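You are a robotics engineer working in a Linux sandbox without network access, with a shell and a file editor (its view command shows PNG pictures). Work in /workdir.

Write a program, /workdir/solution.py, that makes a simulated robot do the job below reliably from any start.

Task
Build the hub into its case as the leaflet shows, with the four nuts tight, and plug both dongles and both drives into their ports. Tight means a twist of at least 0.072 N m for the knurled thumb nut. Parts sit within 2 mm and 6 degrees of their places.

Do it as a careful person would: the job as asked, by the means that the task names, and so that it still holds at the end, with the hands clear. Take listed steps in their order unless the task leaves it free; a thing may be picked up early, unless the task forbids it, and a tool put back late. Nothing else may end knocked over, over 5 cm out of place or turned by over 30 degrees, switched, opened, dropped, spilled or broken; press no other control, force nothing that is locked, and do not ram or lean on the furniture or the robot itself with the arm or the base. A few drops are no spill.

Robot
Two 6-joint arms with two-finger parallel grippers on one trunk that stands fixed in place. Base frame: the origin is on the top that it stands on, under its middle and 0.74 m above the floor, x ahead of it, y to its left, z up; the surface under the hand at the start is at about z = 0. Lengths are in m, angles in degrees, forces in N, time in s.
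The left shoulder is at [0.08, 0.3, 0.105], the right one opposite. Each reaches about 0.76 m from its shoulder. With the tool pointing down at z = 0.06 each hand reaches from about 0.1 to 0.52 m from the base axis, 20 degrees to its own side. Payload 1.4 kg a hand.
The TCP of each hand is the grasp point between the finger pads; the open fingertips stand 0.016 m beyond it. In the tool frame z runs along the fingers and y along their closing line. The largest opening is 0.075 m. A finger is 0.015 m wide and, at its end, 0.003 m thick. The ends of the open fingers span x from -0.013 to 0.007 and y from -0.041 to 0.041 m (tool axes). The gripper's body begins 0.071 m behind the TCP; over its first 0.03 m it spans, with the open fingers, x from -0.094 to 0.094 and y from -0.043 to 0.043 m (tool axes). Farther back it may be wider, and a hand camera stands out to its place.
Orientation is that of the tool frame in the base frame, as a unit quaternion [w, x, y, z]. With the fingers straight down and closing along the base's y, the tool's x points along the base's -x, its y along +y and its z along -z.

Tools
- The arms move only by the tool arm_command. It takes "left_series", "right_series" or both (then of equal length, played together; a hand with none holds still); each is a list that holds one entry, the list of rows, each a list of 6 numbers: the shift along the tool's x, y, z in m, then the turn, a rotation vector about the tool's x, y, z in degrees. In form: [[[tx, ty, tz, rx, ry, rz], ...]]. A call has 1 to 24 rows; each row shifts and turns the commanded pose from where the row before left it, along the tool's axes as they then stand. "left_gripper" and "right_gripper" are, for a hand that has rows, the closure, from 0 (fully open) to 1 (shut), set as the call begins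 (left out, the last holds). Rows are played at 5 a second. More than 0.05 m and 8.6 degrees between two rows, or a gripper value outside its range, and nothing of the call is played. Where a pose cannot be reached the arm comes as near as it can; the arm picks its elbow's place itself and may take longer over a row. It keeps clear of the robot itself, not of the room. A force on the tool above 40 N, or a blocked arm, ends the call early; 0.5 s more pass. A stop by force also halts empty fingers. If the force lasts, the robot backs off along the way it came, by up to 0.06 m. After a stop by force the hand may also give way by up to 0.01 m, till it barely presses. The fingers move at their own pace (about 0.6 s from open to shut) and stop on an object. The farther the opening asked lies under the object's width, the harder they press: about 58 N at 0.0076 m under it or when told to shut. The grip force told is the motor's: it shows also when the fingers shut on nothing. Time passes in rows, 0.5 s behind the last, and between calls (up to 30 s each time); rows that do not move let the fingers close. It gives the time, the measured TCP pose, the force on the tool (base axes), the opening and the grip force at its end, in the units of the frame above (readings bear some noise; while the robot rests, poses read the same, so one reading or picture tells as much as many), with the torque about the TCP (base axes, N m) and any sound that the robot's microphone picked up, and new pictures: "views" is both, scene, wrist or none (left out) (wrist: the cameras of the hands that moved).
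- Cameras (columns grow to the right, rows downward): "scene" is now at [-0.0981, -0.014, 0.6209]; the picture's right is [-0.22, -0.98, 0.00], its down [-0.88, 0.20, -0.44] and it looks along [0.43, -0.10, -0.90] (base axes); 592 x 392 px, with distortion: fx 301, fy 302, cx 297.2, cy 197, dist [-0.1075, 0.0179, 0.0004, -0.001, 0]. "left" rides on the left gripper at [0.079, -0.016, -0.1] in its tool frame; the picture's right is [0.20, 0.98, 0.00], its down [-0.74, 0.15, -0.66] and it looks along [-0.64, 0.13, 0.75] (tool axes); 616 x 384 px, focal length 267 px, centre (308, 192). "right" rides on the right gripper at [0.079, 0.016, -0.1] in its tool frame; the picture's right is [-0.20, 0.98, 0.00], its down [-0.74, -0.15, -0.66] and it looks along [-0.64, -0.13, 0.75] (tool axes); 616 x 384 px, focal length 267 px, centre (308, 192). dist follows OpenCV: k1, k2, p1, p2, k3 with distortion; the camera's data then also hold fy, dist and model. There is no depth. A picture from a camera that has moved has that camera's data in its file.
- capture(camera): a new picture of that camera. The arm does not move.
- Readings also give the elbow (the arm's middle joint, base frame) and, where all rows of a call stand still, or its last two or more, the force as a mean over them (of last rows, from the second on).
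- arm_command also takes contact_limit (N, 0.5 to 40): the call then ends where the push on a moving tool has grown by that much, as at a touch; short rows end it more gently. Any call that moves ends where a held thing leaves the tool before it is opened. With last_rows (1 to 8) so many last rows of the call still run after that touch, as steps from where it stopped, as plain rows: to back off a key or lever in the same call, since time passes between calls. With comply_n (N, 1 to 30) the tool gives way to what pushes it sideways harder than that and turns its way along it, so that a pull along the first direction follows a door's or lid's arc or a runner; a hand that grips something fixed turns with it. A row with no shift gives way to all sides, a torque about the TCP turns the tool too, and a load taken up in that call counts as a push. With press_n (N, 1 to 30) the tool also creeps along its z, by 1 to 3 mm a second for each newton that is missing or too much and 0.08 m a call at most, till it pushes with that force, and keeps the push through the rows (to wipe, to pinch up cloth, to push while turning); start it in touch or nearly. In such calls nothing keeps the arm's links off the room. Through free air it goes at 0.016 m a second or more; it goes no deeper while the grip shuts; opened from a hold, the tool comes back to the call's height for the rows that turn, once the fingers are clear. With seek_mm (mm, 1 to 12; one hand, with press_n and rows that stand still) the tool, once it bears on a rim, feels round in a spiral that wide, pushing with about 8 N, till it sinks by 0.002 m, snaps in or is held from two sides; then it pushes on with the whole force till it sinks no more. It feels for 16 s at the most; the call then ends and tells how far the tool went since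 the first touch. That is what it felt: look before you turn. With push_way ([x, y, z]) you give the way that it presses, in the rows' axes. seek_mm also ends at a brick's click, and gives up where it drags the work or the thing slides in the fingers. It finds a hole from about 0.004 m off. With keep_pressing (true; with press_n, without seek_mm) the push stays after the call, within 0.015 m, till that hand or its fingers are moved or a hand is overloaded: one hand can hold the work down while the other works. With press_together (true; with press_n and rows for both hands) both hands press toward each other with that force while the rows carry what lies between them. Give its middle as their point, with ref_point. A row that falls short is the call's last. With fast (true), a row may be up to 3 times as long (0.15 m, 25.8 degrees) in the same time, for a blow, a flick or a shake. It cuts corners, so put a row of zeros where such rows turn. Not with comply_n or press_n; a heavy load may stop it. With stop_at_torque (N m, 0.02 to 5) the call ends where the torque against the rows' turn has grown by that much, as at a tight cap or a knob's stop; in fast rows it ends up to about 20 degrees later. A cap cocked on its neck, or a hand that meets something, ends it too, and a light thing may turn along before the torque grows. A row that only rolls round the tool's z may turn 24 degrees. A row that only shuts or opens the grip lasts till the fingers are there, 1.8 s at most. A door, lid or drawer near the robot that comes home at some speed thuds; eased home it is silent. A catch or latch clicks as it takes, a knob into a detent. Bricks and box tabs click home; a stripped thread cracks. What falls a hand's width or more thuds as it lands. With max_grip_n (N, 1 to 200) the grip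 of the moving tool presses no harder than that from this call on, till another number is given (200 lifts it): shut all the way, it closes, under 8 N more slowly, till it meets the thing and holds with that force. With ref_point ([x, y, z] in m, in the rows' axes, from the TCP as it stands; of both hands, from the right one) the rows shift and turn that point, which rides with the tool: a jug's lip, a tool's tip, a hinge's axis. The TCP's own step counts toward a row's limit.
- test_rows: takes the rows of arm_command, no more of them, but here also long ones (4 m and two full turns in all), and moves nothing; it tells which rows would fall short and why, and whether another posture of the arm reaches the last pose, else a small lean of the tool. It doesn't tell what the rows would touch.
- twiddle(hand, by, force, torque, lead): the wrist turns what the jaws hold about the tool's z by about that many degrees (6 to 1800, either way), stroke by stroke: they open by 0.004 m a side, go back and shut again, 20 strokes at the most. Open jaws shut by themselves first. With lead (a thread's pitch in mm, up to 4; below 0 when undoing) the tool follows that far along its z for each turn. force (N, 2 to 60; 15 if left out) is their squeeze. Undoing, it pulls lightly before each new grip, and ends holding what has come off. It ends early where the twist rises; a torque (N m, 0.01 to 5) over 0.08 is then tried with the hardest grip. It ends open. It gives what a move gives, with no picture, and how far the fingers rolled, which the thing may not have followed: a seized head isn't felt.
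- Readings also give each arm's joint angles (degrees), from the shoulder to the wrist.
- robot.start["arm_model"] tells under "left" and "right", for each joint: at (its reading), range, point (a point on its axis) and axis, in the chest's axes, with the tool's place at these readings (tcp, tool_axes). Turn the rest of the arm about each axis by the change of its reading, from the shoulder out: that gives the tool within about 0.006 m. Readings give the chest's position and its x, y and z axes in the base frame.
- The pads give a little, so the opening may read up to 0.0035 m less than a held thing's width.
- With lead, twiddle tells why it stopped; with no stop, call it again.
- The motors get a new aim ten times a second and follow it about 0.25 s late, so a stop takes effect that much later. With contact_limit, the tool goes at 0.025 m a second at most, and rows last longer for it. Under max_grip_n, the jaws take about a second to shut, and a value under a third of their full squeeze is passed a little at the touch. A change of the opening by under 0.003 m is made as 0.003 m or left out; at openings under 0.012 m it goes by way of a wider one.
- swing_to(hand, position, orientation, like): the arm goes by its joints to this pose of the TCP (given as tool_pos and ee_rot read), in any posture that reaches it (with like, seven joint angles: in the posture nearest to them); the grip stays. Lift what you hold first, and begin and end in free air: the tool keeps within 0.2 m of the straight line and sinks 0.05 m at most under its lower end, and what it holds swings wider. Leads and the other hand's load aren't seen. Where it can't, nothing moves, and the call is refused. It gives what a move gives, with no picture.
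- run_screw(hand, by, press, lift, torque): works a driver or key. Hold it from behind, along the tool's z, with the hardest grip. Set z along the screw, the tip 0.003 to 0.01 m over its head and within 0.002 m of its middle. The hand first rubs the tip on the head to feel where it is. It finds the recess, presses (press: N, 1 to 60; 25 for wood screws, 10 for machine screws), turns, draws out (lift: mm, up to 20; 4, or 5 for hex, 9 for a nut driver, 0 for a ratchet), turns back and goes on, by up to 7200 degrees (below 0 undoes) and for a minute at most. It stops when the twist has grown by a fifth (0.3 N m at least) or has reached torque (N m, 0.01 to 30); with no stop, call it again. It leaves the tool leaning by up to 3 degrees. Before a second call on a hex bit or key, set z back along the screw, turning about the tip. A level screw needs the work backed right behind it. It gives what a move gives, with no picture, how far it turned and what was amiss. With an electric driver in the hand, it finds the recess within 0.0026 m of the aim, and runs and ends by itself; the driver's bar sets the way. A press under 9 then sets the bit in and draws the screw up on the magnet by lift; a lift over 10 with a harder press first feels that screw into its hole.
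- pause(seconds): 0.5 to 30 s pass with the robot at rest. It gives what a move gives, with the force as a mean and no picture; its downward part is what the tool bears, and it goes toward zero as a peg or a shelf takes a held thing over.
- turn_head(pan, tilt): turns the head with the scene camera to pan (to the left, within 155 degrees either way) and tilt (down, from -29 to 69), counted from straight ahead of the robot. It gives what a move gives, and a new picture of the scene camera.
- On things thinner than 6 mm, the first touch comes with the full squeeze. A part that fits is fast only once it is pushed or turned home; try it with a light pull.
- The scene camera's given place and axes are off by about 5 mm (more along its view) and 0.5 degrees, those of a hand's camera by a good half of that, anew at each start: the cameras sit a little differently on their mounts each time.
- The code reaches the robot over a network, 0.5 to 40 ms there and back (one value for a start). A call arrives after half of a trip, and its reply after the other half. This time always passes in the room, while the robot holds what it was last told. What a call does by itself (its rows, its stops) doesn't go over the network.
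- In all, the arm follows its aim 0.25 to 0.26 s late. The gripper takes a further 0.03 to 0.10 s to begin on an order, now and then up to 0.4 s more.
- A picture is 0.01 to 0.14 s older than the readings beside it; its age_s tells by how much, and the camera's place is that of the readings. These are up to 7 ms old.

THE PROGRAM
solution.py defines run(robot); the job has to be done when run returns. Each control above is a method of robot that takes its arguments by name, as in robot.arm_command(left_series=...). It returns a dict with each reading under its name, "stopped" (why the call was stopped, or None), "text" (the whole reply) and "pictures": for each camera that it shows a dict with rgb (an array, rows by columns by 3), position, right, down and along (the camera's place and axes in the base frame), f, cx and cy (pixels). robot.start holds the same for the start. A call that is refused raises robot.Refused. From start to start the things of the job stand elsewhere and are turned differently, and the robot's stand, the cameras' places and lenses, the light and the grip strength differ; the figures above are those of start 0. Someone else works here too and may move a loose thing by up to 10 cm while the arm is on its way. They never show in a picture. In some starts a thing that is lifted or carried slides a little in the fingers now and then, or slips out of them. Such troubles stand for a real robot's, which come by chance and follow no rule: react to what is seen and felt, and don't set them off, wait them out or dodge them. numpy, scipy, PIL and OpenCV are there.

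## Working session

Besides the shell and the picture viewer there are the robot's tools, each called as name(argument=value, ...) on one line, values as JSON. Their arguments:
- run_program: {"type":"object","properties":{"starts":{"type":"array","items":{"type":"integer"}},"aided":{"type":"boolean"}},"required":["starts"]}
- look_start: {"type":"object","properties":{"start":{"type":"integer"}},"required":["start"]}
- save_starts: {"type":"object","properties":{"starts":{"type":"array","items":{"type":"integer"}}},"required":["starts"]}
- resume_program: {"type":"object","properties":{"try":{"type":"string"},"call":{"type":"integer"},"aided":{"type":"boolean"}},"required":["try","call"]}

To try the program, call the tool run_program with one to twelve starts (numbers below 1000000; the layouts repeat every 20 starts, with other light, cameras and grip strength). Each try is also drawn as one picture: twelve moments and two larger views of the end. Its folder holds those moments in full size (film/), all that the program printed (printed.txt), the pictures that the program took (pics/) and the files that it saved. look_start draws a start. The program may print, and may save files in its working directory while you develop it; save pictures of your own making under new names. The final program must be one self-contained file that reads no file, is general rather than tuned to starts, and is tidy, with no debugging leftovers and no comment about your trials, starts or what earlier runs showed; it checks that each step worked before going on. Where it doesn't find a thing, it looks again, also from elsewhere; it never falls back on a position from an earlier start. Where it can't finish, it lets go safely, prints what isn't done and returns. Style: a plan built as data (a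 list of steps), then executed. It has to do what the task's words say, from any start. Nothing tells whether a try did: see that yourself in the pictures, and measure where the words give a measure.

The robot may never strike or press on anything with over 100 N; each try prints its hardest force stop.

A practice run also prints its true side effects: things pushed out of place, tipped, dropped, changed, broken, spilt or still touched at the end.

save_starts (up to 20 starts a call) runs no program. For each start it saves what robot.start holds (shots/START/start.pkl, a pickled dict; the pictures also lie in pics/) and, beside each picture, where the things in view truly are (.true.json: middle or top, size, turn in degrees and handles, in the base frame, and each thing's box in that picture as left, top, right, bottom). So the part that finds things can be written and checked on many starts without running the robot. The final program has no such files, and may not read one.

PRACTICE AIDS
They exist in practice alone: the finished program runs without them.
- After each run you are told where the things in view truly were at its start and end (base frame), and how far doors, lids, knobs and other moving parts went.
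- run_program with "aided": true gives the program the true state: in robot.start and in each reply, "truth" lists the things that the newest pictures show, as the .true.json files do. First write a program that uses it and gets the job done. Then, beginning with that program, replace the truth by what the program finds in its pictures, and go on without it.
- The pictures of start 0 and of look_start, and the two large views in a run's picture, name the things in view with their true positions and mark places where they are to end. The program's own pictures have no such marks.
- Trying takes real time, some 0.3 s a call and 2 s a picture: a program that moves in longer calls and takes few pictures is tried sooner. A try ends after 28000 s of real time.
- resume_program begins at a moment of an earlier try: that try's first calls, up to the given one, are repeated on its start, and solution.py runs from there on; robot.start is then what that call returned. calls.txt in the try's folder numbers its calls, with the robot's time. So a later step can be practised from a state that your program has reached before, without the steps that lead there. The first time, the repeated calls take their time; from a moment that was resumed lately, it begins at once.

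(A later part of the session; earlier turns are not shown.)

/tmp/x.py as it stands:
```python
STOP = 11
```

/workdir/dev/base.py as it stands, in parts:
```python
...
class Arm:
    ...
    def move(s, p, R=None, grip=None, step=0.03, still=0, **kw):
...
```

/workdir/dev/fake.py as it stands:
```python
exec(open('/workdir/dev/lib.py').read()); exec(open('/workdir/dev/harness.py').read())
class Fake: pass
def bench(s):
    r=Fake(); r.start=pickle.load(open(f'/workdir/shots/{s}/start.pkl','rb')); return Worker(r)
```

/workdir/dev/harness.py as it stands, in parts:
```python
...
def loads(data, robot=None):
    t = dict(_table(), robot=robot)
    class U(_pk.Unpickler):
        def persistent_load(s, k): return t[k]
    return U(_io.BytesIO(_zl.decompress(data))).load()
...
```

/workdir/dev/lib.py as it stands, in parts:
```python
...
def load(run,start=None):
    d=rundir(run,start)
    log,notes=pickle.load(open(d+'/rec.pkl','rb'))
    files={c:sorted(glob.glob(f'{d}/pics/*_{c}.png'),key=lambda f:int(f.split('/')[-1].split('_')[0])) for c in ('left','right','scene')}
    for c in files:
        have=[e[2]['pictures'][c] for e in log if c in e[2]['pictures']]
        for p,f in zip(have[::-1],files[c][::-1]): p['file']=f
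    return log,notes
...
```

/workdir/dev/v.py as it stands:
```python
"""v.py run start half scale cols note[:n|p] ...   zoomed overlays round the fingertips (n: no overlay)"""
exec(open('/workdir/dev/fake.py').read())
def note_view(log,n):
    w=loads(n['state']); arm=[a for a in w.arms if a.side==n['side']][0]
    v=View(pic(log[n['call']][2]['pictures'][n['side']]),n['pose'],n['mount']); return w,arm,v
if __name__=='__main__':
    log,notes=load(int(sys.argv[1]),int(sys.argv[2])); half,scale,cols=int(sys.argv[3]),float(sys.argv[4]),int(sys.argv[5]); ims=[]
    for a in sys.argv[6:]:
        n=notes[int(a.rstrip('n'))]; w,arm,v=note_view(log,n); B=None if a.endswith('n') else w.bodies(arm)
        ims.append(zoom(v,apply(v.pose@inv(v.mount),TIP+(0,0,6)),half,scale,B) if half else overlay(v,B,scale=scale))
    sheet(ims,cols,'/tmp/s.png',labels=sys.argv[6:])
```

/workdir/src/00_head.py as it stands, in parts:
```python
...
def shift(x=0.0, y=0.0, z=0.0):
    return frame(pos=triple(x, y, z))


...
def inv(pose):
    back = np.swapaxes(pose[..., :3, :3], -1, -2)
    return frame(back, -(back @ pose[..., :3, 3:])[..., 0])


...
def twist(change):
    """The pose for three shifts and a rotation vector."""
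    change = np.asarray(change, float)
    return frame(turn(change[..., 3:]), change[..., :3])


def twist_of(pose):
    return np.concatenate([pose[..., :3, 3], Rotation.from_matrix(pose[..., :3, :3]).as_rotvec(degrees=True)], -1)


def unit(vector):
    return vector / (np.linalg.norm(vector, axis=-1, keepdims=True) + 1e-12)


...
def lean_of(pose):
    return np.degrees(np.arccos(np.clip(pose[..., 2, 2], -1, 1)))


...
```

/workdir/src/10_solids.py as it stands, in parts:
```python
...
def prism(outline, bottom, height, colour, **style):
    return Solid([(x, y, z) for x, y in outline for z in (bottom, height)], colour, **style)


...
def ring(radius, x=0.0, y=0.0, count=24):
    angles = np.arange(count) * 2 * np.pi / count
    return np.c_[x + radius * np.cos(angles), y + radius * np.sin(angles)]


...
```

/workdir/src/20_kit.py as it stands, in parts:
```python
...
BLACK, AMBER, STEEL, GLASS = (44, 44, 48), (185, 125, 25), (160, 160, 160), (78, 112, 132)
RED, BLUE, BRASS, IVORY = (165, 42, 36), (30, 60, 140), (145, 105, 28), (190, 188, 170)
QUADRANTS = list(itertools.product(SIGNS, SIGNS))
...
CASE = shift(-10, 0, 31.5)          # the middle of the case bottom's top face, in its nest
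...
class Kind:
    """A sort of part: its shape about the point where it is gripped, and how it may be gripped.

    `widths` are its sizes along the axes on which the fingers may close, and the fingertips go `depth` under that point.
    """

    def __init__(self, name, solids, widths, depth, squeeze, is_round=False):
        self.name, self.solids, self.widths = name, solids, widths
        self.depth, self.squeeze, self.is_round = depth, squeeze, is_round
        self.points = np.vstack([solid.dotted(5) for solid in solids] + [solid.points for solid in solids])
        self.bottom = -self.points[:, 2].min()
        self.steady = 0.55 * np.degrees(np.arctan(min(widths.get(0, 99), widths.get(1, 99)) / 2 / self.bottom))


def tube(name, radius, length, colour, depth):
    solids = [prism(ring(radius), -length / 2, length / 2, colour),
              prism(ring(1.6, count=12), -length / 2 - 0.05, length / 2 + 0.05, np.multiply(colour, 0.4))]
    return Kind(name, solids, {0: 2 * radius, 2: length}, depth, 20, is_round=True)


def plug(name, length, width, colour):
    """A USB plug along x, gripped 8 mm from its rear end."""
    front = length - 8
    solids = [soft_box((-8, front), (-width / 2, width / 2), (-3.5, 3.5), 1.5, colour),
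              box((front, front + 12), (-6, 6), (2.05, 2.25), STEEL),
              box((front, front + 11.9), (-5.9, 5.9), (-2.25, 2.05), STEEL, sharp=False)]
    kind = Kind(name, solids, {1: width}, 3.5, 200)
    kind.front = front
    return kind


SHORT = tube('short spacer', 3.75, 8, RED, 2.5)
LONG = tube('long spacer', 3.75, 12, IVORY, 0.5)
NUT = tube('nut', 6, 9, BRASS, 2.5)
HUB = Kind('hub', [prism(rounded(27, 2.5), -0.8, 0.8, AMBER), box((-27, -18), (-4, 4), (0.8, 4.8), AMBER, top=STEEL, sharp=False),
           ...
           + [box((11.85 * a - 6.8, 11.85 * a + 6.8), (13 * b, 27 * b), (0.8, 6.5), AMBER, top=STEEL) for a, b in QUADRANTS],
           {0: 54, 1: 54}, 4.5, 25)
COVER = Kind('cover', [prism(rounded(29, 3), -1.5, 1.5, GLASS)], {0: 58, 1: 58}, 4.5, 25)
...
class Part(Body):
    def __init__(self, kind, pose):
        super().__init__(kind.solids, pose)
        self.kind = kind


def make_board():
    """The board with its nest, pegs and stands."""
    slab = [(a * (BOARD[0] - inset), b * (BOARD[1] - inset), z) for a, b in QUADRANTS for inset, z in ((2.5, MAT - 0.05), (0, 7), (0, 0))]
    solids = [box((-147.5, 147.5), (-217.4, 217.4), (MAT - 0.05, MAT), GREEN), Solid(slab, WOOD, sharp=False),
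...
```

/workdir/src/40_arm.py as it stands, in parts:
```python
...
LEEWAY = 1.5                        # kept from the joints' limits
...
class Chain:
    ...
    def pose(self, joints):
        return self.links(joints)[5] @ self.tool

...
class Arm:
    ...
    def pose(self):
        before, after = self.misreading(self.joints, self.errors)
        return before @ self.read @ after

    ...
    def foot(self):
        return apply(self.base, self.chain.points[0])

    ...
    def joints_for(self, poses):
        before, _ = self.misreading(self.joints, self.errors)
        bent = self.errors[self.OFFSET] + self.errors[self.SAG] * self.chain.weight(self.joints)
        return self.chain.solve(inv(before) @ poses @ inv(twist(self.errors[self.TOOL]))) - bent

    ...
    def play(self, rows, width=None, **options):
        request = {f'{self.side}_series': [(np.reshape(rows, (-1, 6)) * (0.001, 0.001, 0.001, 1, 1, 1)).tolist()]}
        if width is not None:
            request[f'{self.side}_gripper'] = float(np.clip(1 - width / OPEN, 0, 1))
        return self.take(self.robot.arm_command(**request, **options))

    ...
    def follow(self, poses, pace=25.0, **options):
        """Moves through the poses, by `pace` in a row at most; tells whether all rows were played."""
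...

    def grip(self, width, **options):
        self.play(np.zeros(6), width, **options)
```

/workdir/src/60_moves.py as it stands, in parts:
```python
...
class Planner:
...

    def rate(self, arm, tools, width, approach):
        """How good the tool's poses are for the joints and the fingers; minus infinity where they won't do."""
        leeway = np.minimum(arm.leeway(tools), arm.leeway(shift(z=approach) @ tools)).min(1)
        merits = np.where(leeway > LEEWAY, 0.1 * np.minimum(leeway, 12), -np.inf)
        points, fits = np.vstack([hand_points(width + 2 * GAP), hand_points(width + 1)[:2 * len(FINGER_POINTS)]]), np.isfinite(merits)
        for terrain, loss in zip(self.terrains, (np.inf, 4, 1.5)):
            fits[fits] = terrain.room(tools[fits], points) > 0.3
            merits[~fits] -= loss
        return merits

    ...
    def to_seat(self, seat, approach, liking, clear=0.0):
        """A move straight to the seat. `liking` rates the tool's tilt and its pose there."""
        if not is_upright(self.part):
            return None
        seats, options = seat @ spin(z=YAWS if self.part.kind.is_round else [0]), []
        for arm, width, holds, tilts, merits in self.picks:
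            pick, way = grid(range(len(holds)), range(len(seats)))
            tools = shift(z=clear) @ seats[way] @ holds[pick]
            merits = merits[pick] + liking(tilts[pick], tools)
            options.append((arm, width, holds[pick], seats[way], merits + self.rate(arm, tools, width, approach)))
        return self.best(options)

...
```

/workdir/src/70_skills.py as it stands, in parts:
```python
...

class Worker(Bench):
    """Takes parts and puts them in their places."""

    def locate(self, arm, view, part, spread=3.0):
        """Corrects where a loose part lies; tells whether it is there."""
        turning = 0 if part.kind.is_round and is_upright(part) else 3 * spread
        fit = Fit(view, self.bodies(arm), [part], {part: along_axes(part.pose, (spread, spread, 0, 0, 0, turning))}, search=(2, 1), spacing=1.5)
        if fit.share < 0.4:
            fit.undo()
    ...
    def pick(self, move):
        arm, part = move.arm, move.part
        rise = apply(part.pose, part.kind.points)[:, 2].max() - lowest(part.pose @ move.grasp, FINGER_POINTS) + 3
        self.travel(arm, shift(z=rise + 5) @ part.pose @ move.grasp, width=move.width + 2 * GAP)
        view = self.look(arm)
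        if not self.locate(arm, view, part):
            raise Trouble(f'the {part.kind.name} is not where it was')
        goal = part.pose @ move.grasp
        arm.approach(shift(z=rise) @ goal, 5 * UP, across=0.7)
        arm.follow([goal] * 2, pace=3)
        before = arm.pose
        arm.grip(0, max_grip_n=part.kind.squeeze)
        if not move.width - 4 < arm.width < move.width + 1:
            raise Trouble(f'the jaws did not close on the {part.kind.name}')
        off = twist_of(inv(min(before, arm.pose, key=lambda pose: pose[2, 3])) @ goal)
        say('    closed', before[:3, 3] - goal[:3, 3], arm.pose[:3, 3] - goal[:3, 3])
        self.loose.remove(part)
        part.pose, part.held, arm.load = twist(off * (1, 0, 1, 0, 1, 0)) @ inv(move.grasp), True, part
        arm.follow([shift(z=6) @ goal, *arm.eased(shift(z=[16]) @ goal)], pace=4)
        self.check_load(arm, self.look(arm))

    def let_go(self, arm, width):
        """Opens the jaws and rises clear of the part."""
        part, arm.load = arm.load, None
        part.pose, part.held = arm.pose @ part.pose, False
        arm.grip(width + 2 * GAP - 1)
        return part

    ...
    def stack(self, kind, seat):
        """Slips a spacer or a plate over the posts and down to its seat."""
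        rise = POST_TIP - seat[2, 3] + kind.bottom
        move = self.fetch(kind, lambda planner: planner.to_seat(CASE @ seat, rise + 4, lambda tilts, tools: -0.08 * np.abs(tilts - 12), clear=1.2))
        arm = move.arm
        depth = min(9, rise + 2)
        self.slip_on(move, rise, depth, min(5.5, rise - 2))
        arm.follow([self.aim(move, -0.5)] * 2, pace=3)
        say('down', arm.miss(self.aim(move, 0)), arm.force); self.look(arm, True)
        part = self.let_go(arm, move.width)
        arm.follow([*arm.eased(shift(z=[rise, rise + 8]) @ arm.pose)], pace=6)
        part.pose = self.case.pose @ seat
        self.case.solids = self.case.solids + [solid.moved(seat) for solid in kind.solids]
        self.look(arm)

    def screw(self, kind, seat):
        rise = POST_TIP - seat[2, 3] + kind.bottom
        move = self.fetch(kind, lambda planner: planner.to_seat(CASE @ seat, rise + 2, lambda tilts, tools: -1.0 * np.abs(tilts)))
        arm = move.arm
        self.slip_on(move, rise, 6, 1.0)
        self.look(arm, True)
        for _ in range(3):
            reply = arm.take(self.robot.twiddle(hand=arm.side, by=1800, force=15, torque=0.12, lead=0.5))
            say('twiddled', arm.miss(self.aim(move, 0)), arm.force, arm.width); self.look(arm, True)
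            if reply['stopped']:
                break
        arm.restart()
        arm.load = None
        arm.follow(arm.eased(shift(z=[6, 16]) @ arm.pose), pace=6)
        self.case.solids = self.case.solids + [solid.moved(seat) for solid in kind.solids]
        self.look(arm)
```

View /tmp/s.png

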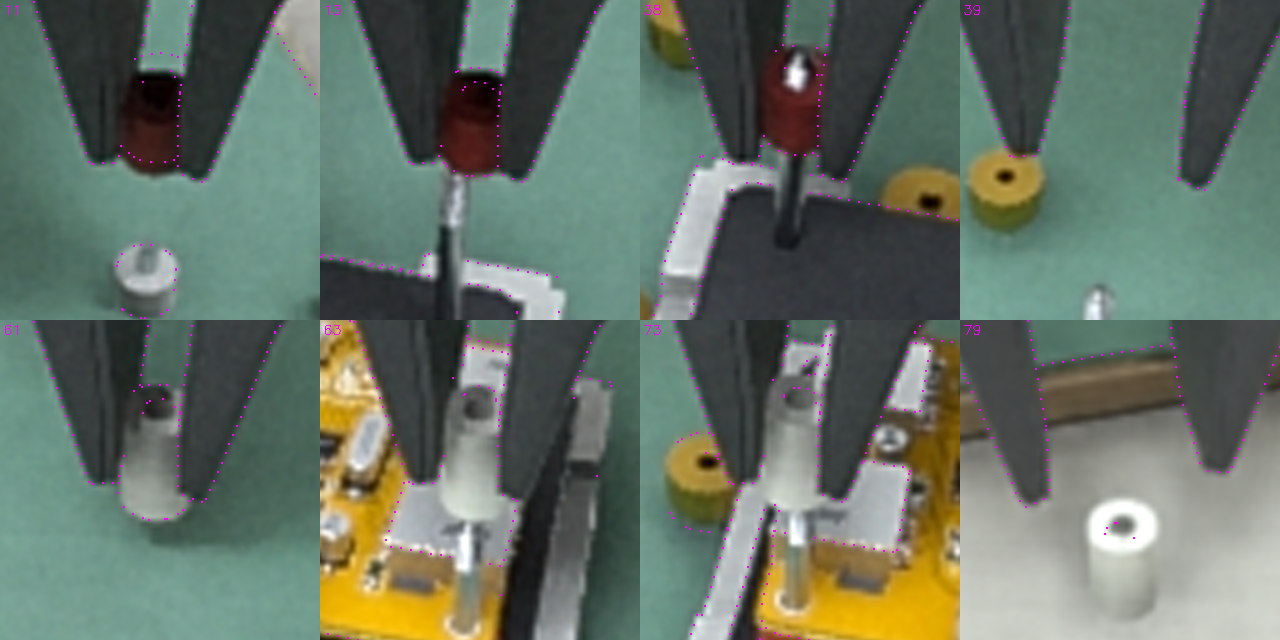

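```bash
cd /workdir && export OMP_NUM_THREADS=1; cat > dev/held.py <<'E'
"""held.py run start: believed against true pose of the load at each check"""
exec(open('/workdir/dev/v.py').read().split("if __name__")[0])
log,notes=load(int(sys.argv[1]),int(sys.argv[2]))
B=[1000*np.array(t['centre'])*(1,1,0) for t in log[0][2]['truth'] if 'board' in t['name']][0]
for k,n in enumerate(notes):
    if n['tag']!='load': continue
    w=loads(n['state']); arm=[a for a in w.arms if a.side==n['side']][0]
    if not arm.load: continue
    P=n['pose']@inv(n['mount'])@arm.load.pose
    T=log[n['call']][2].get('truth') or []
    t=min(T,key=lambda t:np.linalg.norm(1000*np.array(t['centre'])-B-P[:3,3]) if 'centre' in t else 1e9)
    print(k,n['call'],arm.load.kind.name,t['name'],'true-believed',1000*np.array(t['centre'])-B-P[:3,3],'tilt',t['tilt'],round(float(lean_of(P)),1))
E
python dev/held.py 13 7; python dev/held.py 11 0;  python dev/held.py 11 7
```

```text
11 47 short spacer short spacer true-believed [ 0.41  0.33 -2.11] tilt 4 0.4
13 50 short spacer short spacer true-believed [-0.06 -0.04 -0.46] tilt 3 0.7
19 69 short spacer short spacer true-believed [-1.07 -0.29  0.15] tilt 0 0.1
21 72 short spacer short spacer true-believed [0.72 0.5  0.29] tilt 0 0.1
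27 91 short spacer short spacer true-believed [-0.98  0.45  0.08] tilt 0 0.6
29 94 short spacer short spacer true-believed [-0.09  0.65  0.26] tilt 0 0.2
35 110 short spacer short spacer true-believed [-1.37  0.14  0.59] tilt 7 0.4
37 113 short spacer short spacer true-believed [-0.34 -0.11  0.26] tilt 7 0.4
43 129 hub soldered hub true-believed [-0.07  0.67  3.14] tilt 0 0.3
45 132 hub soldered hub true-believed [-0.1   0.36  2.82] tilt 0 0.4
61 181 long spacer long spacer true-believed [-0.54 -0.24 -0.19] tilt 2 0.3
63 184 long spacer long spacer true-believed [ 0.37  0.45 -2.42] tilt 2 0.2
69 201 long spacer long spacer true-believed [-0.06  0.39 -0.22] tilt 1 0.5
71 204 long spacer long spacer true-believed [-0.    0.14  0.4 ] tilt 1 0.4
73 210 long spacer long spacer true-believed [-0.15  0.48 -0.78] tilt 1 0.4
75 212 long spacer long spacer true-believed [ 0.59  0.37 -0.07] tilt 0 0.2
11 49 short spacer short spacer true-believed [-1.51  0.86  1.66] tilt 0 0.9
13 54 short spacer short spacer true-believed [-1.34  0.55  1.59] tilt 0 0.2
20 77 short spacer short spacer true-believed [-1.79  0.63  0.74] tilt 2 0.4
22 81 short spacer short spacer true-believed [-0.95  0.31  0.48] tilt 1 0.2
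29 98 short spacer short spacer true-believed [-0.92  0.17  0.03] tilt 0 0.4
31 101 short spacer short spacer true-believed [ 0.34  0.77 -0.63] tilt 1 0.5
11 48 short spacer short spacer true-believed [ 0.3  -0.14  0.28] tilt 1 0.5
13 54 short spacer short spacer true-believed [-0.53  0.07  0.19] tilt 1 0.4
20 78 short spacer short spacer true-believed [-2.56  0.17  2.49] tilt 0 0.2
22 82 short spacer short spacer true-believed [-1.62 -0.44  2.13] tilt 0 0.3
```

```bash
cd /workdir && python - <<'E'
p='src/20_kit.py'; s=open(p).read()
s=s.replace('''    `widths` are its sizes along the axes on which the fingers may close, and the fingertips go `depth` under that point.
    """

    def __init__(self, name, solids, widths, depth, squeeze, is_round=False):
        self.name, self.solids, self.widths = name, solids, widths
''','''    `widths` are its sizes along the axes on which the fingers may close. The fingertips go `depth` under that point,
    and the jaws are told to close to `squeeze` under its width. `shaded` is how it looks between them.
    """

    def __init__(self, name, solids, widths, depth, squeeze, is_round=False, shaded=None):
        self.name, self.solids, self.widths, self.shaded = name, solids, widths, shaded or solids
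''')
a=s.index("def tube("); b=s.index("def plug(")
s=s[:a]+'''def tube(name, radius, length, depth, side, top):
    def solids(top):
        return [prism(ring(radius), -length / 2, length / 2, side, top=top),
                prism(ring(1.6, count=12), -length / 2 - 0.05, length / 2 + 0.05, np.multiply(top, 0.4))]
    return Kind(name, solids(top), {0: 2 * radius, 2: length}, depth, 2.8, is_round=True, shaded=solids(np.multiply(top, 0.45)))


'''+s[b:]
s=s.replace("{1: width}, 3.5, 200)","{1: width}, 3.5, 9)")
s=s.replace("""SHORT = tube('short spacer', 3.75, 8, RED, 2.5)
LONG = tube('long spacer', 3.75, 12, IVORY, 0.5)
NUT = tube('nut', 6, 9, BRASS, 2.5)""","""SHORT = tube('short spacer', 3.75, 8, 2.5, (125, 32, 28), RED)
LONG = tube('long spacer', 3.75, 12, 0.5, (140, 143, 125), IVORY)
NUT = tube('nut', 6, 9, 2.5, (90, 80, 22), BRASS)""")
s=s.replace("4.5, 25)","4.5, 4)").replace("(145, 105, 28), (190, 188, 170)","(170, 130, 45), (225, 222, 205)")
s=s.replace('''        self.kind = kind

''','''        self.kind = kind

    def set_pose(self, pose, held):
        self.pose, self.held, self.solids = pose, held, self.kind.shaded if held else self.kind.solids

''')
open(p,'w').write(s)

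p='src/40_arm.py'; s=open(p).read()
s=s.replace('''    def grip(self, width, **options):
        self.play(np.zeros(6), width, **options)''','''    def settle(self, goal):
        """Goes to a pose nearby and shakes the friction out of the joints, so that the hand does not jump later."""
        self.follow([goal, *shift(z=[2.6, -2.2, 1.8, -1.4, 1, -0.6, 0.3, 0]) @ goal], pace=5)

    def grip(self, width):
        self.play(np.zeros(6), width)''')
open(p,'w').write(s)

p='src/60_moves.py'; s=open(p).read()
s=s.replace('''    def rate(self, arm, tools, width, approach):
        """How good the tool's poses are for the joints and the fingers; minus infinity where they won't do."""
        leeway = np.minimum(arm.leeway(tools), arm.leeway(shift(z=approach) @ tools)).min(1)
        merits = np.where(leeway > LEEWAY, 0.1 * np.minimum(leeway, 12), -np.inf)
''','''    def rate(self, arm, tools, width, approach, care=1.0):
        """How good the tool's poses are for the joints and the fingers; minus infinity where they won't do.

        An arm is the stiffer and the more exact the less it reaches out; `care` tells how much that counts.
        """
        leeway = np.minimum(arm.leeway(tools), arm.leeway(shift(z=approach) @ tools)).min(1)
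        reach = np.linalg.norm(tools[:, :2, 3] - arm.foot[:2], axis=1)
        merits = np.where(leeway > LEEWAY, 0.1 * np.minimum(leeway, 12) - care * (reach / 300) ** 2, -np.inf)
        merits -= 0.002 * np.abs(arm.joints_for(tools)[:, 5])
''')
s=s.replace("self.rate(arm, tools, width, approach)))","self.rate(arm, tools, width, approach, 2.5)))")
open(p,'w').write(s)

p='src/70_skills.py'; s=open(p).read()
s=s.replace('''        arm.follow([goal] * 2, pace=3)
        before = arm.pose
        arm.grip(0, max_grip_n=part.kind.squeeze)
''','''        arm.settle(goal)
        before = arm.pose
        arm.grip(move.width - part.kind.squeeze)
''')
s=s.replace("if not move.width - 4 < arm.width < move.width + 1:","if not move.width - min(part.kind.squeeze - 0.7, 3.5) < arm.width < move.width + 1:")
s=s.replace("off = twist_of(inv(min(before, arm.pose, key=lambda pose: pose[2, 3])) @ goal)","off = twist_of(inv(np.array([before, arm.pose])) @ goal).mean(0)")
s=s.replace("        part.pose, part.held, arm.load = twist(off * (1, 0, 1, 0, 1, 0)) @ inv(move.grasp), True, part\n","        part.set_pose(twist(off * (1, 0, 1, 0, 1, 0)) @ inv(move.grasp), held=True)\n        arm.load = part\n")
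s=s.replace("        part.pose, part.held = arm.pose @ part.pose, False\n","        part.set_pose(arm.pose @ part.pose, held=False)\n")
s=s.replace("lambda tilts, tools: -0.08 * np.abs(tilts - 12), clear=1.2))","lambda tilts, tools: outward(tools) - 0.08 * np.abs(tilts - 12), clear=1.2))")
s=s.replace("lambda tilts, tools: -1.0 * np.abs(tilts)))","lambda tilts, tools: outward(tools) - np.abs(tilts)))")
s=s.replace('''class Worker(Bench):''','''def outward(tools):
    """Merit of tool poses whose camera looks away from the case's middle, and so sees the held part against the mat."""
    return 3 * np.minimum((unit(tools[:, :2, 3] - CASE[:2, 3]) * -tools[:, :2, 0]).sum(1), 0.5)


class Worker(Bench):''')
s=s.replace("outward(tools) - 0.08","kind.is_round * outward(tools) - 0.08")
open(p,'w').write(s)
E
echo "STOP = 12" > /tmp/x.py; dev/build.sh dev/x_truthfind.py /tmp/x.py
```

```text
1336 solution.py
```

run_program(starts=[0,7], aided=true)

```text
start 0: the program ran to its end; ended at 435 s after 232 calls; force stops 0; side effects: none; picture: runs/014_start0/film.png
truly, at the start (base frame, m): soldered hub middle [0.321, 0.18, 0.028], turned -90.0 degrees; case cover middle [0.321, -0.09, 0.026], turned -90.0 degrees; knurled thumb nut middle [0.428, 0.233, 0.015], turned 5.0 degrees; knurled thumb nut middle [0.441, 0.162, 0.015], turned -59.0 degrees; short dongle middle [0.399, 0.155, 0.023], turned -90.0 degrees; long drive middle [0.387, -0.11, 0.023], turned -90.0 degrees; short dongle middle [0.399, -0.065, 0.023], turned -90.0 degrees; long drive middle [0.387, 0.2, 0.023], turned -90.0 degrees; yellow towel middle [0.311, 0.431, 0.022], its own corners [[0.363, 0.542, 0.007], [0.267, 0.53, 0.001], [0.25, 0.473, 0.009], [0.389, 0.339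, 0.001]], 20% lying open; teal t-shirt middle [0.268, -0.529, 0.046], its own corners (two of the hem, then the upper outer ends) [[0.169, -0.486, 0.002], [0.201, -0.505, 0.001], [0.171, -0.569, 0.03], [0.171, -0.554, 0.004]], the middle of its top edge [0.326, -0.55, 0.078], 12% lying open; case bottom middle [0.311, 0.045, 0.043], turned -90.0 degrees; case kit board middle [0.321, 0.045, 0.015], turned -90.0 degrees; hub case leaflet middle [0.593, 0.047, 0.133], turned -91.0 degrees
truly, at the end (base frame, m): soldered hub middle [0.312, 0.046, 0.044], turned -90.0 degrees; case cover middle [0.321, -0.09, 0.026], turned -90.0 degrees; long spacer middle [0.335, 0.022, 0.047], turned 159.0 degrees; short spacer middle [0.335, 0.068, 0.036], turned -26.0 degrees; long spacer middle [0.291, -0.01, 0.016], turned -148.0 degrees; long spacer middle [0.288, 0.068, 0.047], turned -149.0 degrees; knurled thumb nut middle [0.37, 0.03, 0.015], turned 173.0 degrees; short dongle middle [0.399, 0.155, 0.023], turned -90.0 degrees; long drive middle [0.387, -0.11, 0.023], turned -90.0 degrees; short dongle middle [0.399, -0.065, 0.023], turned -90.0 degrees; long drive middle [0.387, 0.2, 0.023], turned -90.0 degrees; case bottom middle [0.311, 0.045, 0.043], turned -90.0 degrees; case kit board middle [0.321, 0.045, 0.015], turned -90.0 degrees; teal t-shirt middle [0.268, -0.529, 0.046], its own corners (two of the hem, then the upper outer ends) [[0.169, -0.486, 0.002], [0.201, -0.505, 0.001], [0.171, -0.569, 0.03], [0.171, -0.554, 0.004]], the middle of its top edge [0.326, -0.55, 0.078], 12% lying open; hub case leaflet middle [0.593, 0.047, 0.133], turned -91.0 degrees; yellow towel middle [0.311, 0.431, 0.022], its own corners [[0.363, 0.542, 0.007], [0.267, 0.53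, 0.001], [0.25, 0.473, 0.009], [0.389, 0.339, 0.001]], 20% lying open
[232] ENDED no hand can take the long spacer
[232] cpu 18.45

start 7: the program ran to its end; ended at 797 s after 443 calls; force stops 0; side effects: none; picture: runs/014_start7/film.png
truly, at the start (base frame, m): soldered hub middle [0.371, 0.13, 0.028], turned -90.0 degrees; case cover middle [0.371, -0.14, 0.026], turned -90.0 degrees; knurled thumb nut middle [0.451, 0.207, 0.015], turned -100.0 degrees; short dongle middle [0.449, 0.105, 0.023], turned -90.0 degrees; long drive middle [0.437, -0.16, 0.023], turned -90.0 degrees; short dongle middle [0.449, -0.115, 0.023], turned -90.0 degrees; long drive middle [0.437, 0.15, 0.023], turned -90.0 degrees; yellow towel middle [0.361, 0.381, 0.022], its own corners [[0.413, 0.492, 0.007], [0.317, 0.48, 0.001], [0.3, 0.423, 0.009], [0.439, 0.289, 0.001]], 20% lying open; teal t-shirt middle [0.318, -0.579, 0.046], its own corners (two of the hem, then the upper outer ends) [[0.219, -0.536, 0.002], [0.251, -0.555, 0.001], [0.221, -0.619, 0.03], [0.221, -0.604, 0.004]], the middle of its top edge [0.376, -0.6, 0.078], 12% lying open; case bottom middle [0.361, -0.005, 0.043], turned -90.0 degrees; case kit board middle [0.371, -0.005, 0.015], turned -90.0 degrees; hub case leaflet middle [0.643, -0.021, 0.133], turned -89.0 degrees
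truly, at the end (base frame, m): soldered hub middle [0.353, -0.004, 0.046], turned -92.0 degrees; case cover middle [0.354, -0.005, 0.058], turned -93.0 degrees; short spacer middle [0.377, 0.018, 0.037], turned -51.0 degrees; long spacer middle [0.376, -0.028, 0.048], turned 16.0 degrees; long spacer middle [0.378, 0.018, 0.049], turned -119.0 degrees; long spacer middle [0.332, 0.02, 0.052], turned 5.0 degrees; short spacer middle [0.331, 0.019, 0.041], turned -26.0 degrees; long spacer middle [0.33, -0.027, 0.052], turned -82.0 degrees; knurled thumb nut middle [0.379, 0.038, 0.015], turned 64.0 degrees; knurled thumb nut middle [0.338, 0.068, 0.016], turned -5.0 degrees; knurled thumb nut middle [0.406, 0.003, 0.015], turned -61.0 degrees; knurled thumb nut middle [0.331, -0.027, 0.067], turned 98.0 degrees; short dongle middle [0.449, 0.105, 0.023], turned -90.0 degrees; long drive middle [0.437, -0.16, 0.023], turned -90.0 degrees; short dongle middle [0.449, -0.115, 0.023], turned -90.0 degrees; long drive middle [0.437, 0.15, 0.023], turned -90.0 degrees
[443] CHECKPOINT 12
[443] cpu 34.54
```

```bash
cd /workdir && export OMP_NUM_THREADS=1; for s in 0 7; do grep "peck\|down\|closed\|block" runs/014_start$s/log.txt | cut -c1-100 | sed 's/  */ /g' | paste -sd' ' | fold -w 2000; done; grep "truth" runs/014_start0/log.txt | grep long | cut -c1-260;  sed -n '/STEP 9/,$p' runs/014_start7/log.txt | grep -v "approached\|CHECK\|closed" | cut -c1-330
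```

```text
[44] closed [ 0.2 -0.41 0.65] [ 0.2 -0.4 0.65] [52] peck [0. 0.] [ 0.13 -0.44 8.13] [0.5 0.4 0.9] [53] down [-0.08 -0.35 -1.01] [-1.2 -0. 0.2] [63] closed [ 0.38 -0.03 0.38] [0.38 0.04 0.38] [73] peck [0. 0.] [ 0.5 0.26 10.4 ] [2.89 3.11 2. ] [74] down [ 0.62 -0.29 -0.75] [-0.4 -0.2 0.3] [85] closed [-1.17 0.72 -1.45] [-0.93 0.95 -1.44] [95] peck [0. 0.] [-0.24 -0.5 8.23] [-0.2 0.5 0.8] [96] down [-0.65 0.16 -2.37] [ 1.4 -1.6 2.6] [105] closed [ 0.23 0.45 -1.6 ] [ 0.06 0.5 -1.62] [112] peck [0. 0.] [-0.48 0.56 9.25] [ 0.2 -0.7 1.2] [113] down [-0.57 0.56 -5.46] [-1.2 1. 3. ] [123] closed [-0.02 0.75 -1.87] [-0.15 0.65 -2.11] [131] peck [0. 0.] [-0.18 0.05 7.34] [0. 0. 0.7] [132] down [-0.03 0.1 -1.57] [ 0.8 -0.4 1.3] [172] closed [-1.29 0.22 -1.05] [-1.44 0.25 -1.48] [180] peck [0. 0.] [-0.64 0.18 8.05] [ 0.3 -0.3 1.7] [181] down [-0.99 0.54 -5.84] [ 1.5 -0.8 3.4] [193] closed [-1.05 -0.71 -2.11] [-1.05 -0.67 -2.11] [203] peck [0. 0.] [-0.02 -0.02 8.69] [-0.6 0.3 1. ] [204] down [-0.18 -0.09 -3.91] [1.8 2.3 4. ] [217] closed [-0.51 0.22 -1.17] [-0.52 0.24 -1.25] [227] peck [0. 0.] [ 0.09 -0.17 7.41] [0.2 1.6 2.3] [228] down [-0.3 0.27 -1.81] [ 1.4 -1.4 2.1]
[42] closed [-0.82 0.23 -0.92] [-1.07 0.06 -0.83] [50] peck [0. 0.] [-0.35 1.16 -0.15] [ 1.71 -1.79 3.6 ] [51] blocked, sunk -1.45 [58] peck [0. 0.] [-1.03 0.94 0.92] [ 4.04 -4.87 6.7 ] [59] blocked, sunk 0.07 [66] peck [0. 0.] [0.71 0.29 9.62] [ 0.7 -0.19 1. ] [67] down [ 0.3 0.38 -2.2 ] [-0.2 -0.5 2.5] [78] closed [0.24 0.06 0.41] [-0.22 0.44 -0.08] [86] peck [0. 0.] [-0.56 -1.26 1.02] [1.79 1.31 4.6 ] [87] blocked, sunk 0.08 [93] peck [0. 0.] [0.14 0.41 9.13] [0.99 1.51 1.6 ] [94] down [-0.46 0.19 -1.94] [0.49 0.7 1. ] [106] closed [ 0.45 -0.36 -1.09] [ 0.43 -0.34 -1.29] [116] peck [0. 0.] [-0.48 0.26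 9.58] [0.09 1.5 0.5 ] [117] down [-0.46 0.37 -1.77] [1.49 1.51 1.9 ] [130] closed [ 0.66 -0.04 -1.54] [ 0.27 -0.23 -1.43] [140] peck [0. 0.] [-0.53 -0.79 0.83] [ 1.31 -0.79 5.1 ] [141] blocked, sunk -0.04 [146] peck [0. 0.] [-0.17 0.35 8.48] [-0.4 -0.2 0.7] [147] down [ 0.01 0.41 -1.38] [ 1.01 -0.69 1.3 ] [157] closed [-0.35 0.8 -1.82] [-0.32 0.78 -1.71] [166] peck [0. 0.] [-0.66 -0.1 8.09] [ 1.1 -0.59 1.4 ] [167] down [-0.58 0.07 -0.98] [-0.1 -0.2 0.6] [205] closed [-0.33 -0.22 -1.64] [-0.66 0.01 -1.65] [215] peck [0. 0.] [-0.64 -0.31 7.09] [ 0. -0.6 1.4] [216] down [-1.13 -0.05 -2.64] [-2.29 -0.72 2.2 ] [228] closed [-0.01 -0. -1.11] [ 0.1 0.1 -1.3] [238] peck [0. 0.] [ 0.03 -0.2 7.55] [ 0.11 -0.7 1. ] [239] down [-0.18 -0.08 -1.88] [ 1.4 -0.19 2.6 ] [251] closed [-0.79 0.6 -1.21] [-1.05 1.06 -1.11] [260] peck [0. 0.] [-0.5 0.13 0.47] [4.87 4.44 7.3 ] [261] blocked, sunk -0.38 [268] peck [0. 0.] [ 0.19 -0.38 9.27] [ 0.61 -0.9 0.7 ] [269] down [ 0.33 -0.21 -2.62] [2.98 3.42 4.1 ] [279] closed [-0.5 -0.57 -1.33] [-1.09 -0.6 -1.62] [289] peck [0. 0.] [-0.09 0.72 9.87] [1.39 1.21 1.4 ] [290] down [-0.29 0.38 -3.1 ] [2.88 3.32 3.3 ] [302] closed [-1.25 0.38 -0.04] [-1.21 0.43 -0.34] [312] peck [0. 0.] [ 0.35 -0.08 7.29] [-5.77 -3.54 -0.3 ] [313] down [ 0.35 -0.07 0.08] [-0.11 1. 1.8 ] [324] closed [-0.62 -0.25 -1.07] [-0.04 -0.27 -1.38] [335] peck [0. 0.] [ 1.34 0.85 -
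0.82] [ 2.14 -6.08 5.3 ] [336] blocked, sunk -1.42 [343] peck [0. 0.] [-2.1 -0.8 -1.81] [ 0.11 -1.4 1.5 ] [344] blocked, sunk -2.33 [351] peck [0. 0.] [-0.45 2.3 -0.31] [ 1.12 -2.69 3. ] [352] blocked, sunk -0.76 [359] peck [0.9 0. ] [-1.41 2.56 0.48] [ 0.43 -4.1 1.6 ] [360] blocked, sunk -0.0 [367] peck [-0.9 0. ] [0.21 2.17 0.34] [ 1.32 -2.19 2.7 ] [368] blocked, sunk -0.05 [375] peck [0. 0.8] [-1.13 2.22 -1.81] [-0.67 -3.6 3.9 ] [376] blocked, sunk -2.19 [383] peck [ 0. -0.8] [-0.06 1.3 -0.11] [-0.06 -4.9 2.1 ] [384] blocked, sunk -0.6 [390] peck [1.7 0. ] [-2.67 -0.2 -0.08] [-0.87 -3.91 2.7 ] [391] blocked, sunk -0.51 [398] peck [-1.7 0. ] [0.96 0.81 3.57] [ 0.82 -2.39 1.2 ] [409] closed [ 0.59 -0.06 0.32] [ 0.31 -0.77 0.52] [418] peck [0. 0.] [ 0.15 0.36 -1.52] [ 1.21 -1.19 4.1 ] [419] blocked, sunk -2.54 [424] peck [0. 0.] [0.1 0.56 0.48] [ 2.01 -0.89 4.8 ] [425] blocked, sunk -0.58 [431] peck [0. 0.] [-0.46 0.5 0.78] [ 1.91 -1.29 5.2 ] [432] blocked, sunk -0.27 [438] peck [0.9 0. ] [0.02 1.91 1.21] [ 3.81 -1.27 5.5 ]
[163] truth {'name': 'long spacer', 'centre': [0.165, 0.123, 0.003], 'size': [0.008, 0.008, 0.012], 'yaw': 178.0, 'tilt': 90, 'foot_top_z': [-0.001, 0.008]} [-156.   78.    3.]
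[163] truth {'name': 'long spacer', 'centre': [0.163, 0.055, 0.006], 'size': [0.008, 0.008, 0.012], 'yaw': 69.0, 'tilt': 0, 'foot_top_z': [0.0, 0.012]} [-158.   10.    6.]
[163] truth {'name': 'long spacer', 'centre': [0.26, -0.014, 0.016], 'size': [0.008, 0.008, 0.012], 'yaw': -179.0, 'tilt': 0, 'foot_top_z': [0.01, 0.022]} [-61. -59.  16.]
[163] truth {'name': 'long spacer', 'centre': [0.185, -0.108, 0.016], 'size': [0.008, 0.008, 0.012], 'yaw': 136.0, 'tilt': 0, 'foot_top_z': [0.01, 0.022]} [-136. -153.   16.]
[294] STEP 9 stack cover [ 0.   0.  23.1]
[294]   pick cover right [   0.  -135.    25.5] lean 0.0 yaw,tilt [-0. 10.] -> [-10.    0.   54.6] [-0. 10.] merit -4.0
[296]     look right note 110 placed share 0.76 n 725 [-0.33  0.06 -0.27  0.01  0.07  0.04] [ 0.8   0.16  0.    0.    0.   -0.01]
[296]     locate cover note 111 True share 0.98 n 243 [  -0.01 -134.94   25.5 ] [-0.01  0.06  0.    0.    0.    0.01]
[302]     grip 54 57.3 21.8
[304]     look right note 112 placed share 0.71 n 617 [-0.38 -0.47  0.05  0.11 -0.04  0.05] [ 0.72  0.2   0.    0.    0.   -0.05]
[304]     load note 113 share 0.89 n 212 [-1.12  0.03 11.12] [ 0.45  0.03  0.06  0.   -0.15  0.  ]
[307]     look right note 114 placed share 0.83 n 824 [ 0.1  -0.46 -0.17  0.11  0.05 -0.07] [ 0.58 -0.04  0.    0.    0.   -0.05]
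[307]     load note 115 share 0.78 n 204 [-1.27 -0.04 11.35] [ 0.18 -0.06 -0.2   0.   -0.08  0.  ]
[312]    peck [0. 0.] [ 0.35 -0.08  7.29] [-5.77 -3.54 -0.3 ]
[313] down [ 0.35 -0.07  0.08] [-0.11  1.    1.8 ]
[314]     look right note 116 placed share 0.83 n 788 [-0.02  0.36 -0.42  0.04  0.02 -0.01] [ 0.6   0.04  0.    0.    0.   -0.03]
[315]     grip 65.0 65.3 0.0
[317]     look right note 117 placed share 0.82 n 902 [-0.39  0.16 -0.06 -0.05  0.01  0.09] [0.57 0.06 0.   0.   0.   0.02]
[317] STEP 10 screw nut [-23.4 -23.4  29.1]
[317]   pick nut left [ 80.   212.    14.75] lean 0.0 yaw,tilt [-15.   0.] -> [-33.4 -23.4  60.6] [-150.    0.] merit -5.09
[320]     look left note 118 placed share 0.78 n 420 [-0.59 -0.47  0.22  0.12 -0.1  -0.07] [0. 0. 0. 0. 0. 0.]
[320]     locate nut note 119 True share 0.59 n 66 [ 79.94 211.57  14.75] [-0.06 -0.43  0.    0.    0.    0.  ]
[324]     grip 9.2 11.2 13.3
[326]     look left note 120 placed share 0.86 n 412 [ 0.25 -0.6   0.01  0.14  0.14 -0.15] [0. 0. 0. 0. 0. 0.]
[326]     load note 121 share 0.34 n 53 [-0.45 -0.03 10.64] [ 0.21 -0.09  0.84 -0.   -0.   -0.  ]
[330]     look left note 122 placed share 0.89 n 664 [ 0.    0.12  0.04 -0.09  0.05 -0.01] [0.38 0.03 0.   0.   0.   0.03]
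[330]     load note 123 share 0.3 n 50 [-0.86  0.    8.85] [ 0.4  -0.07  1.78 -0.04 -0.13 -0.  ]
[335]    peck [0. 0.] [ 1.34  0.85 -0.82] [ 2.14 -6.08  5.3 ]
[336]     look left note 124 placed share 0.87 n 658 [-0.31  0.93  0.57 -0.08 -0.02 -0.03] [ 1.08  0.02  0.    0.    0.   -0.19]
[336]    blocked, sunk -1.42
[336]     load note 125 share 0.23 n 54 [ 1.36  0.06 10.32] [-2.1   0.63 -0.04 -0.05 -0.2  -0.  ]
[338]     look left note 126 placed share 0.79 n 681 [ 0.13  0.57  0.37 -0.08  0.   -0.04] [-0.05  0.27  0.    0.    0.   -0.63]
[338]     load note 127 share 0.25 n 57 [ 1.76  0.12 11.74] [-0.39  0.17 -1.43 -0.02 -0.06  0.  ]
[343]    peck [0. 0.] [-2.1  -0.8  -1.81] [ 0.11 -1.4   1.5 ]
[344]     look left note 128 placed share 0.81 n 657 [ 0.17  0.98  0.59 -0.02 -0.09  0.1 ] [-0.44  0.34  0.    0.    0.   -0.71]
[344]    blocked, sunk -2.33
[344]     load note 129 share 0.35 n 51 [ 0.27  0.15 13.97] [ 1.45 -0.33  0.1  -0.1  -0.39 -0.  ]
[346]     look left note 130 placed share 0.76 n 670 [ 0.36  0.39  0.42 -0.03  0.06  0.17] [-0.33 -1.09  0.    0.    0.    0.64]
[346]     load note 131 share 0.29 n 53 [ 0.35  0.18 14.08] [-0.07  0.05 -0.11 -0.03 -0.12 -0.  ]
[351]    peck [0. 0.] [-0.45  2.3  -0.31] [ 1.12 -2.69  3.  ]
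[352]     look left note 132 placed share 0.77 n 675 [-0.78  0.75  0.55 -0.06  0.13 -0.06] [-0.57 -1.39  0.    0.    0.    3.51]
[352]    blocked, sunk -0.76
[352]     load note 133 share 0.26 n 51 [ 0.05  0.23 14.78] [ 0.3  -0.03  0.05 -0.1  -0.38  0.  ]
[354]     look left note 134 placed share 0.76 n 638 [-0.07  0.42  0.65 -0.02  0.08 -0.03] [ 0.34 -0.66  0.    0.    0.    0.28]
[354]     load note 135 share 0.48 n 49 [ 0.23  0.26 14.86] [-0.16  0.08 -0.08 -0.13 -0.47  0.  ]
[359]    peck [0.9 0. ] [-1.41  2.56  0.48] [ 0.43 -4.1   1.6 ]
[360]     look left note 136 placed share 0.72 n 654 [ 0.51  0.73  0.84 -0.25 -0.06  0.02] [-0.75  0.06  0.    0.    0.   -1.13]
[360]    blocked, sunk -0.0
[360]     load note 137 share 0.21 n 53 [-0.07  0.27 14.84] [ 0.29 -0.07  0.01 -0.08 -0.3   0.  ]
[362]     look left note 138 placed share 0.74 n 674 [ 0.66  0.88  1.2  -0.16 -0.01  0.26] [-0.99 -0.51  0.    0.    0.    2.02]
[362]     load note 139 share 0.3 n 53 [ 0.02  0.31 14.82] [-0.08  0.06  0.03 -0.06 -0.22  0.  ]
[367]    peck [-0.9  0. ] [0.21 2.17 0.34] [ 1.32 -2.19  2.7 ]
[368]     look left note 140 placed share 0.77 n 645 [-0.83  1.27  0.88  0.03  0.17  0.03] [-0.06 -1.03  0.    0.    0.    2.3 ]
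[368]    blocked, sunk -0.05
[368]     load note 141 share 0.27 n 53 [-0.11  0.32 14.86] [ 0.13 -0.02  0.01 -0.12 -0.45  0.  ]
[370]     look left note 142 placed share 0.75 n 652 [ 0.31  0.85  0.78 -0.09  0.03  0.1 ] [ 0.01 -0.74  0.    0.    0.    1.58]
[370]     load note 143 share 0.43 n 51 [ 0.01  0.35 14.83] [-0.11  0.06  0.03 -0.09 -0.33  0.  ]
[375]    peck [0.  0.8] [-1.13  2.22 -1.81] [-0.67 -3.6   3.9 ]
[376]     look left note 144 placed share 0.71 n 640 [-0.68  1.24  0.85  0.04  0.07 -0.05] [-0.09  0.4   0.    0.    0.   -0.28]
[376]    blocked, sunk -2.19
[376]     load note 145 share 0.43 n 48 [-1.74  0.37 16.91] [ 1.64 -0.39  0.02 -0.15 -0.55  0.  ]
[378]     look left note 146 placed share 0.72 n 658 [ 0.27  0.59  0.81 -0.03  0.01  0.02] [ 0.33 -0.28  0.    0.    0.    0.5 ]
[378]     load note 147 share 0.35 n 49 [-1.64  0.43 16.76] [-0.07  0.08  0.16 -0.05 -0.2   0.  ]
[383]    peck [ 0.  -0.8] [-0.06  1.3  -0.11] [-0.06 -4.9   2.1 ]
[384]     look left note 148 placed share 0.75 n 656 [-0.14  1.78  1.36 -0.06  0.14  0.2 ] [-0.26 -0.85  0.    0.    0.    1.92]
[384]    blocked, sunk -0.6
[384]     load note 149 share 0.41 n 46 [-2.47  0.44 17.29] [ 0.8  -0.17  0.01 -0.12 -0.46  0.  ]
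[386]     look left note 150 placed share 0.71 n 648 [ 0.41  1.06  1.04 -0.12 -0.05  0.18] [ 0.08 -0.72  0.    0.    0.    1.32]
[386]     load note 151 share 0.3 n 44 [-2.32  0.43 17.98] [-0.2   0.04 -0.67 -0.06 -0.22  0.  ]
[390]    peck [1.7 0. ] [-2.67 -0.2  -0.08] [-0.87 -3.91  2.7 ]
[391]     look left note 152 placed share 0.77 n 645 [-0.24  1.85  1.45 -0.07  0.07  0.18] [-1.44 -0.49  0.    0.    0.    1.8 ]
[391]    blocked, sunk -0.51
[391]     load note 153 share 0.31 n 49 [-3.2   0.42 18.41] [ 0.84 -0.22 -0.   -0.35 -1.32  0.  ]
[393]     look left note 154 placed share 0.69 n 645 [ 0.41  1.4   0.92 -0.05 -0.03  0.16] [-1.47 -0.62  0.    0.    0.    0.97]
[393]     load note 155 share 0.47 n 50 [-3.14  0.51 17.91] [ 0.01  0.09  0.51 -0.03 -0.12  0.  ]
[398]    peck [-1.7  0. ] [0.96 0.81 3.57] [ 0.82 -2.39  1.2 ]
[399]     look left note 156 placed share 0.78 n 681 [-0.52  1.52  1.2   0.11  0.03  0.07] [-1.02 -0.12  0.    0.    0.    1.31]
[400]    ! twiddle the arm has no room for the strokes ['fingers rolled: 3.0', 'strokes: 3']
[400] twiddled [5.12 1.43 2.94] [ 3.12 -2.38  1.7 ] 11.3
[401]     look left note 157 placed share 0.69 n 634 [-0.62 -0.23 -0.44  0.09  0.01 -0.06] [-1.31  0.54  0.    0.    0.    0.33]
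[403]     look left note 158 placed share 0.63 n 629 [-0.05 -0.17  0.27 -0.01  0.    0.09] [ 0.08  0.1   0.    0.    0.   -0.58]
[403] STEP 11 screw nut [-23.4  23.4  29.1]
[403]   pick nut left [65.   47.   14.75] lean 0.0 yaw,tilt [30.  0.] -> [-33.4  23.4  60.6] [60.  0.] merit -5.66
[406]     look left note 159 placed share 0.71 n 436 [ 0.11 -0.1  -0.21  0.08 -0.    0.03] [-0.    0.36  0.    0.    0.    0.24]
[406]     locate nut note 160 True share 0.65 n 72 [64.82 46.96 14.75] [-0.18 -0.04  0.    0.    0.    0.  ]
[409]     grip 9.2 10.3 28.7
[411]     look left note 161 placed share 0.72 n 511 [-0.13  0.18 -0.14 -0.04 -0.09 -0.03] [ 0.02  0.74  0.    0.    0.   -1.68]
[411]     load note 162 share 0.24 n 46 [ 0.11  0.02 12.9 ] [ 0.01  0.03  0.22 -0.02  0.03  0.  ]
[414]     look left note 163 placed share 0.47 n 448 [-0.32  0.17  0.16 -0.02  0.03 -0.02] [-1.06  0.1   0.    0.    0.    0.06]
[414]     load note 164 share 0.26 n 51 [ 0.14  0.04 12.88] [-0.04  0.    0.02 -0.01  0.02  0.  ]
[418]    peck [0. 0.] [ 0.15  0.36 -1.52] [ 1.21 -1.19  4.1 ]
[419]     look left note 165 placed share 0.53 n 454 [-0.18  0.94 -0.28  0.08  0.02  0.03] [-0.43  0.05  0.    0.    0.    0.02]
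[419]    blocked, sunk -2.54
[419]     load note 166 share 0.26 n 50 [-1.79  0.11 15.3 ] [ 1.62  0.98  0.11  0.04 -0.08  0.  ]
[421]     look left note 167 placed share 0.56 n 453 [-0.18 -0.15 -0.08  0.06 -0.06 -0.03] [-0.61  0.05  0.    0.    0.   -0.02]
[421]     load note 168 share 0.25 n 52 [-1.71  0.16 15.15] [-0.09  0.    0.15  0.   -0.    0.  ]
[424]    peck [0. 0.] [0.1  0.56 0.48] [ 2.01 -0.89  4.8 ]
[425]     look left note 169 placed share 0.58 n 449 [-0.21  0.67 -0.38 -0.03  0.02 -0.04] [-0.43  1.42  0.    0.    0.   -1.18]
[425]    blocked, sunk -0.58
[425]     load note 170 share 0.28 n 51 [-2.11  0.23 15.66] [ 0.31  0.25  0.07  0.13 -0.23 -0.  ]
[427]     look left note 171 placed share 0.54 n 459 [-0.16  0.18  0.02  0.   -0.05 -0.05] [ 0.07 -0.21  0.    0.    0.   -0.77]
[427]     load note 172 share 0.21 n 49 [-2.1   0.24 15.6 ] [-0.01  0.01  0.06  0.   -0.01  0.  ]
[431]    peck [0. 0.] [-0.46  0.5   0.78] [ 1.91 -1.29  5.2 ]
[432]     look left note 173 placed share 0.62 n 433 [-0.44  0.81 -0.39  0.06  0.08 -0.08] [-0.35  1.61  0.    0.    0.   -1.92]
[432]    blocked, sunk -0.27
[432]     load note 174 share 0.19 n 50 [-2.27  0.27 15.83] [ 0.13  0.11  0.03 -0.01  0.02  0.  ]
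[434]     look left note 175 placed share 0.5 n 469 [-0.23  0.37  0.06  0.01  0.09 -0.01] [-0.18  0.1   0.    0.    0.   -0.05]
[434]     load note 176 share 0.27 n 48 [-2.21  0.29 15.85] [-0.06 -0.02 -0.01  0.1  -0.17 -0.  ]
[438]    peck [0.9 0. ] [0.02 1.91 1.21] [ 3.81 -1.27  5.5 ]
[439]     look left note 177 placed share 0.52 n 494 [-0.3   0.79 -0.43  0.01  0.03 -0.04] [-0.31  1.64  0.    0.    0.   -2.07]
[440]    ! twiddle the grip shut on nothing ['fingers rolled: 200.0', 'strokes: 2']
[440] twiddled [-3.58 -4.07 -1.12] [-0.1  0.3  0.7] 0.0
[441]     look left note 178 placed share 0.64 n 712 [-0.48  0.63  0.07  0.11 -0.07 -0.03] [ 0.36 -0.7   0.    0.    0.    0.21]
[443]     look left note 179 placed share 0.65 n 678 [-0.11  0.24  0.4   0.02 -0.03 -0.05] [ 0.4  -0.48  0.    0.    0.    0.15]
[443] cpu 34.54
```

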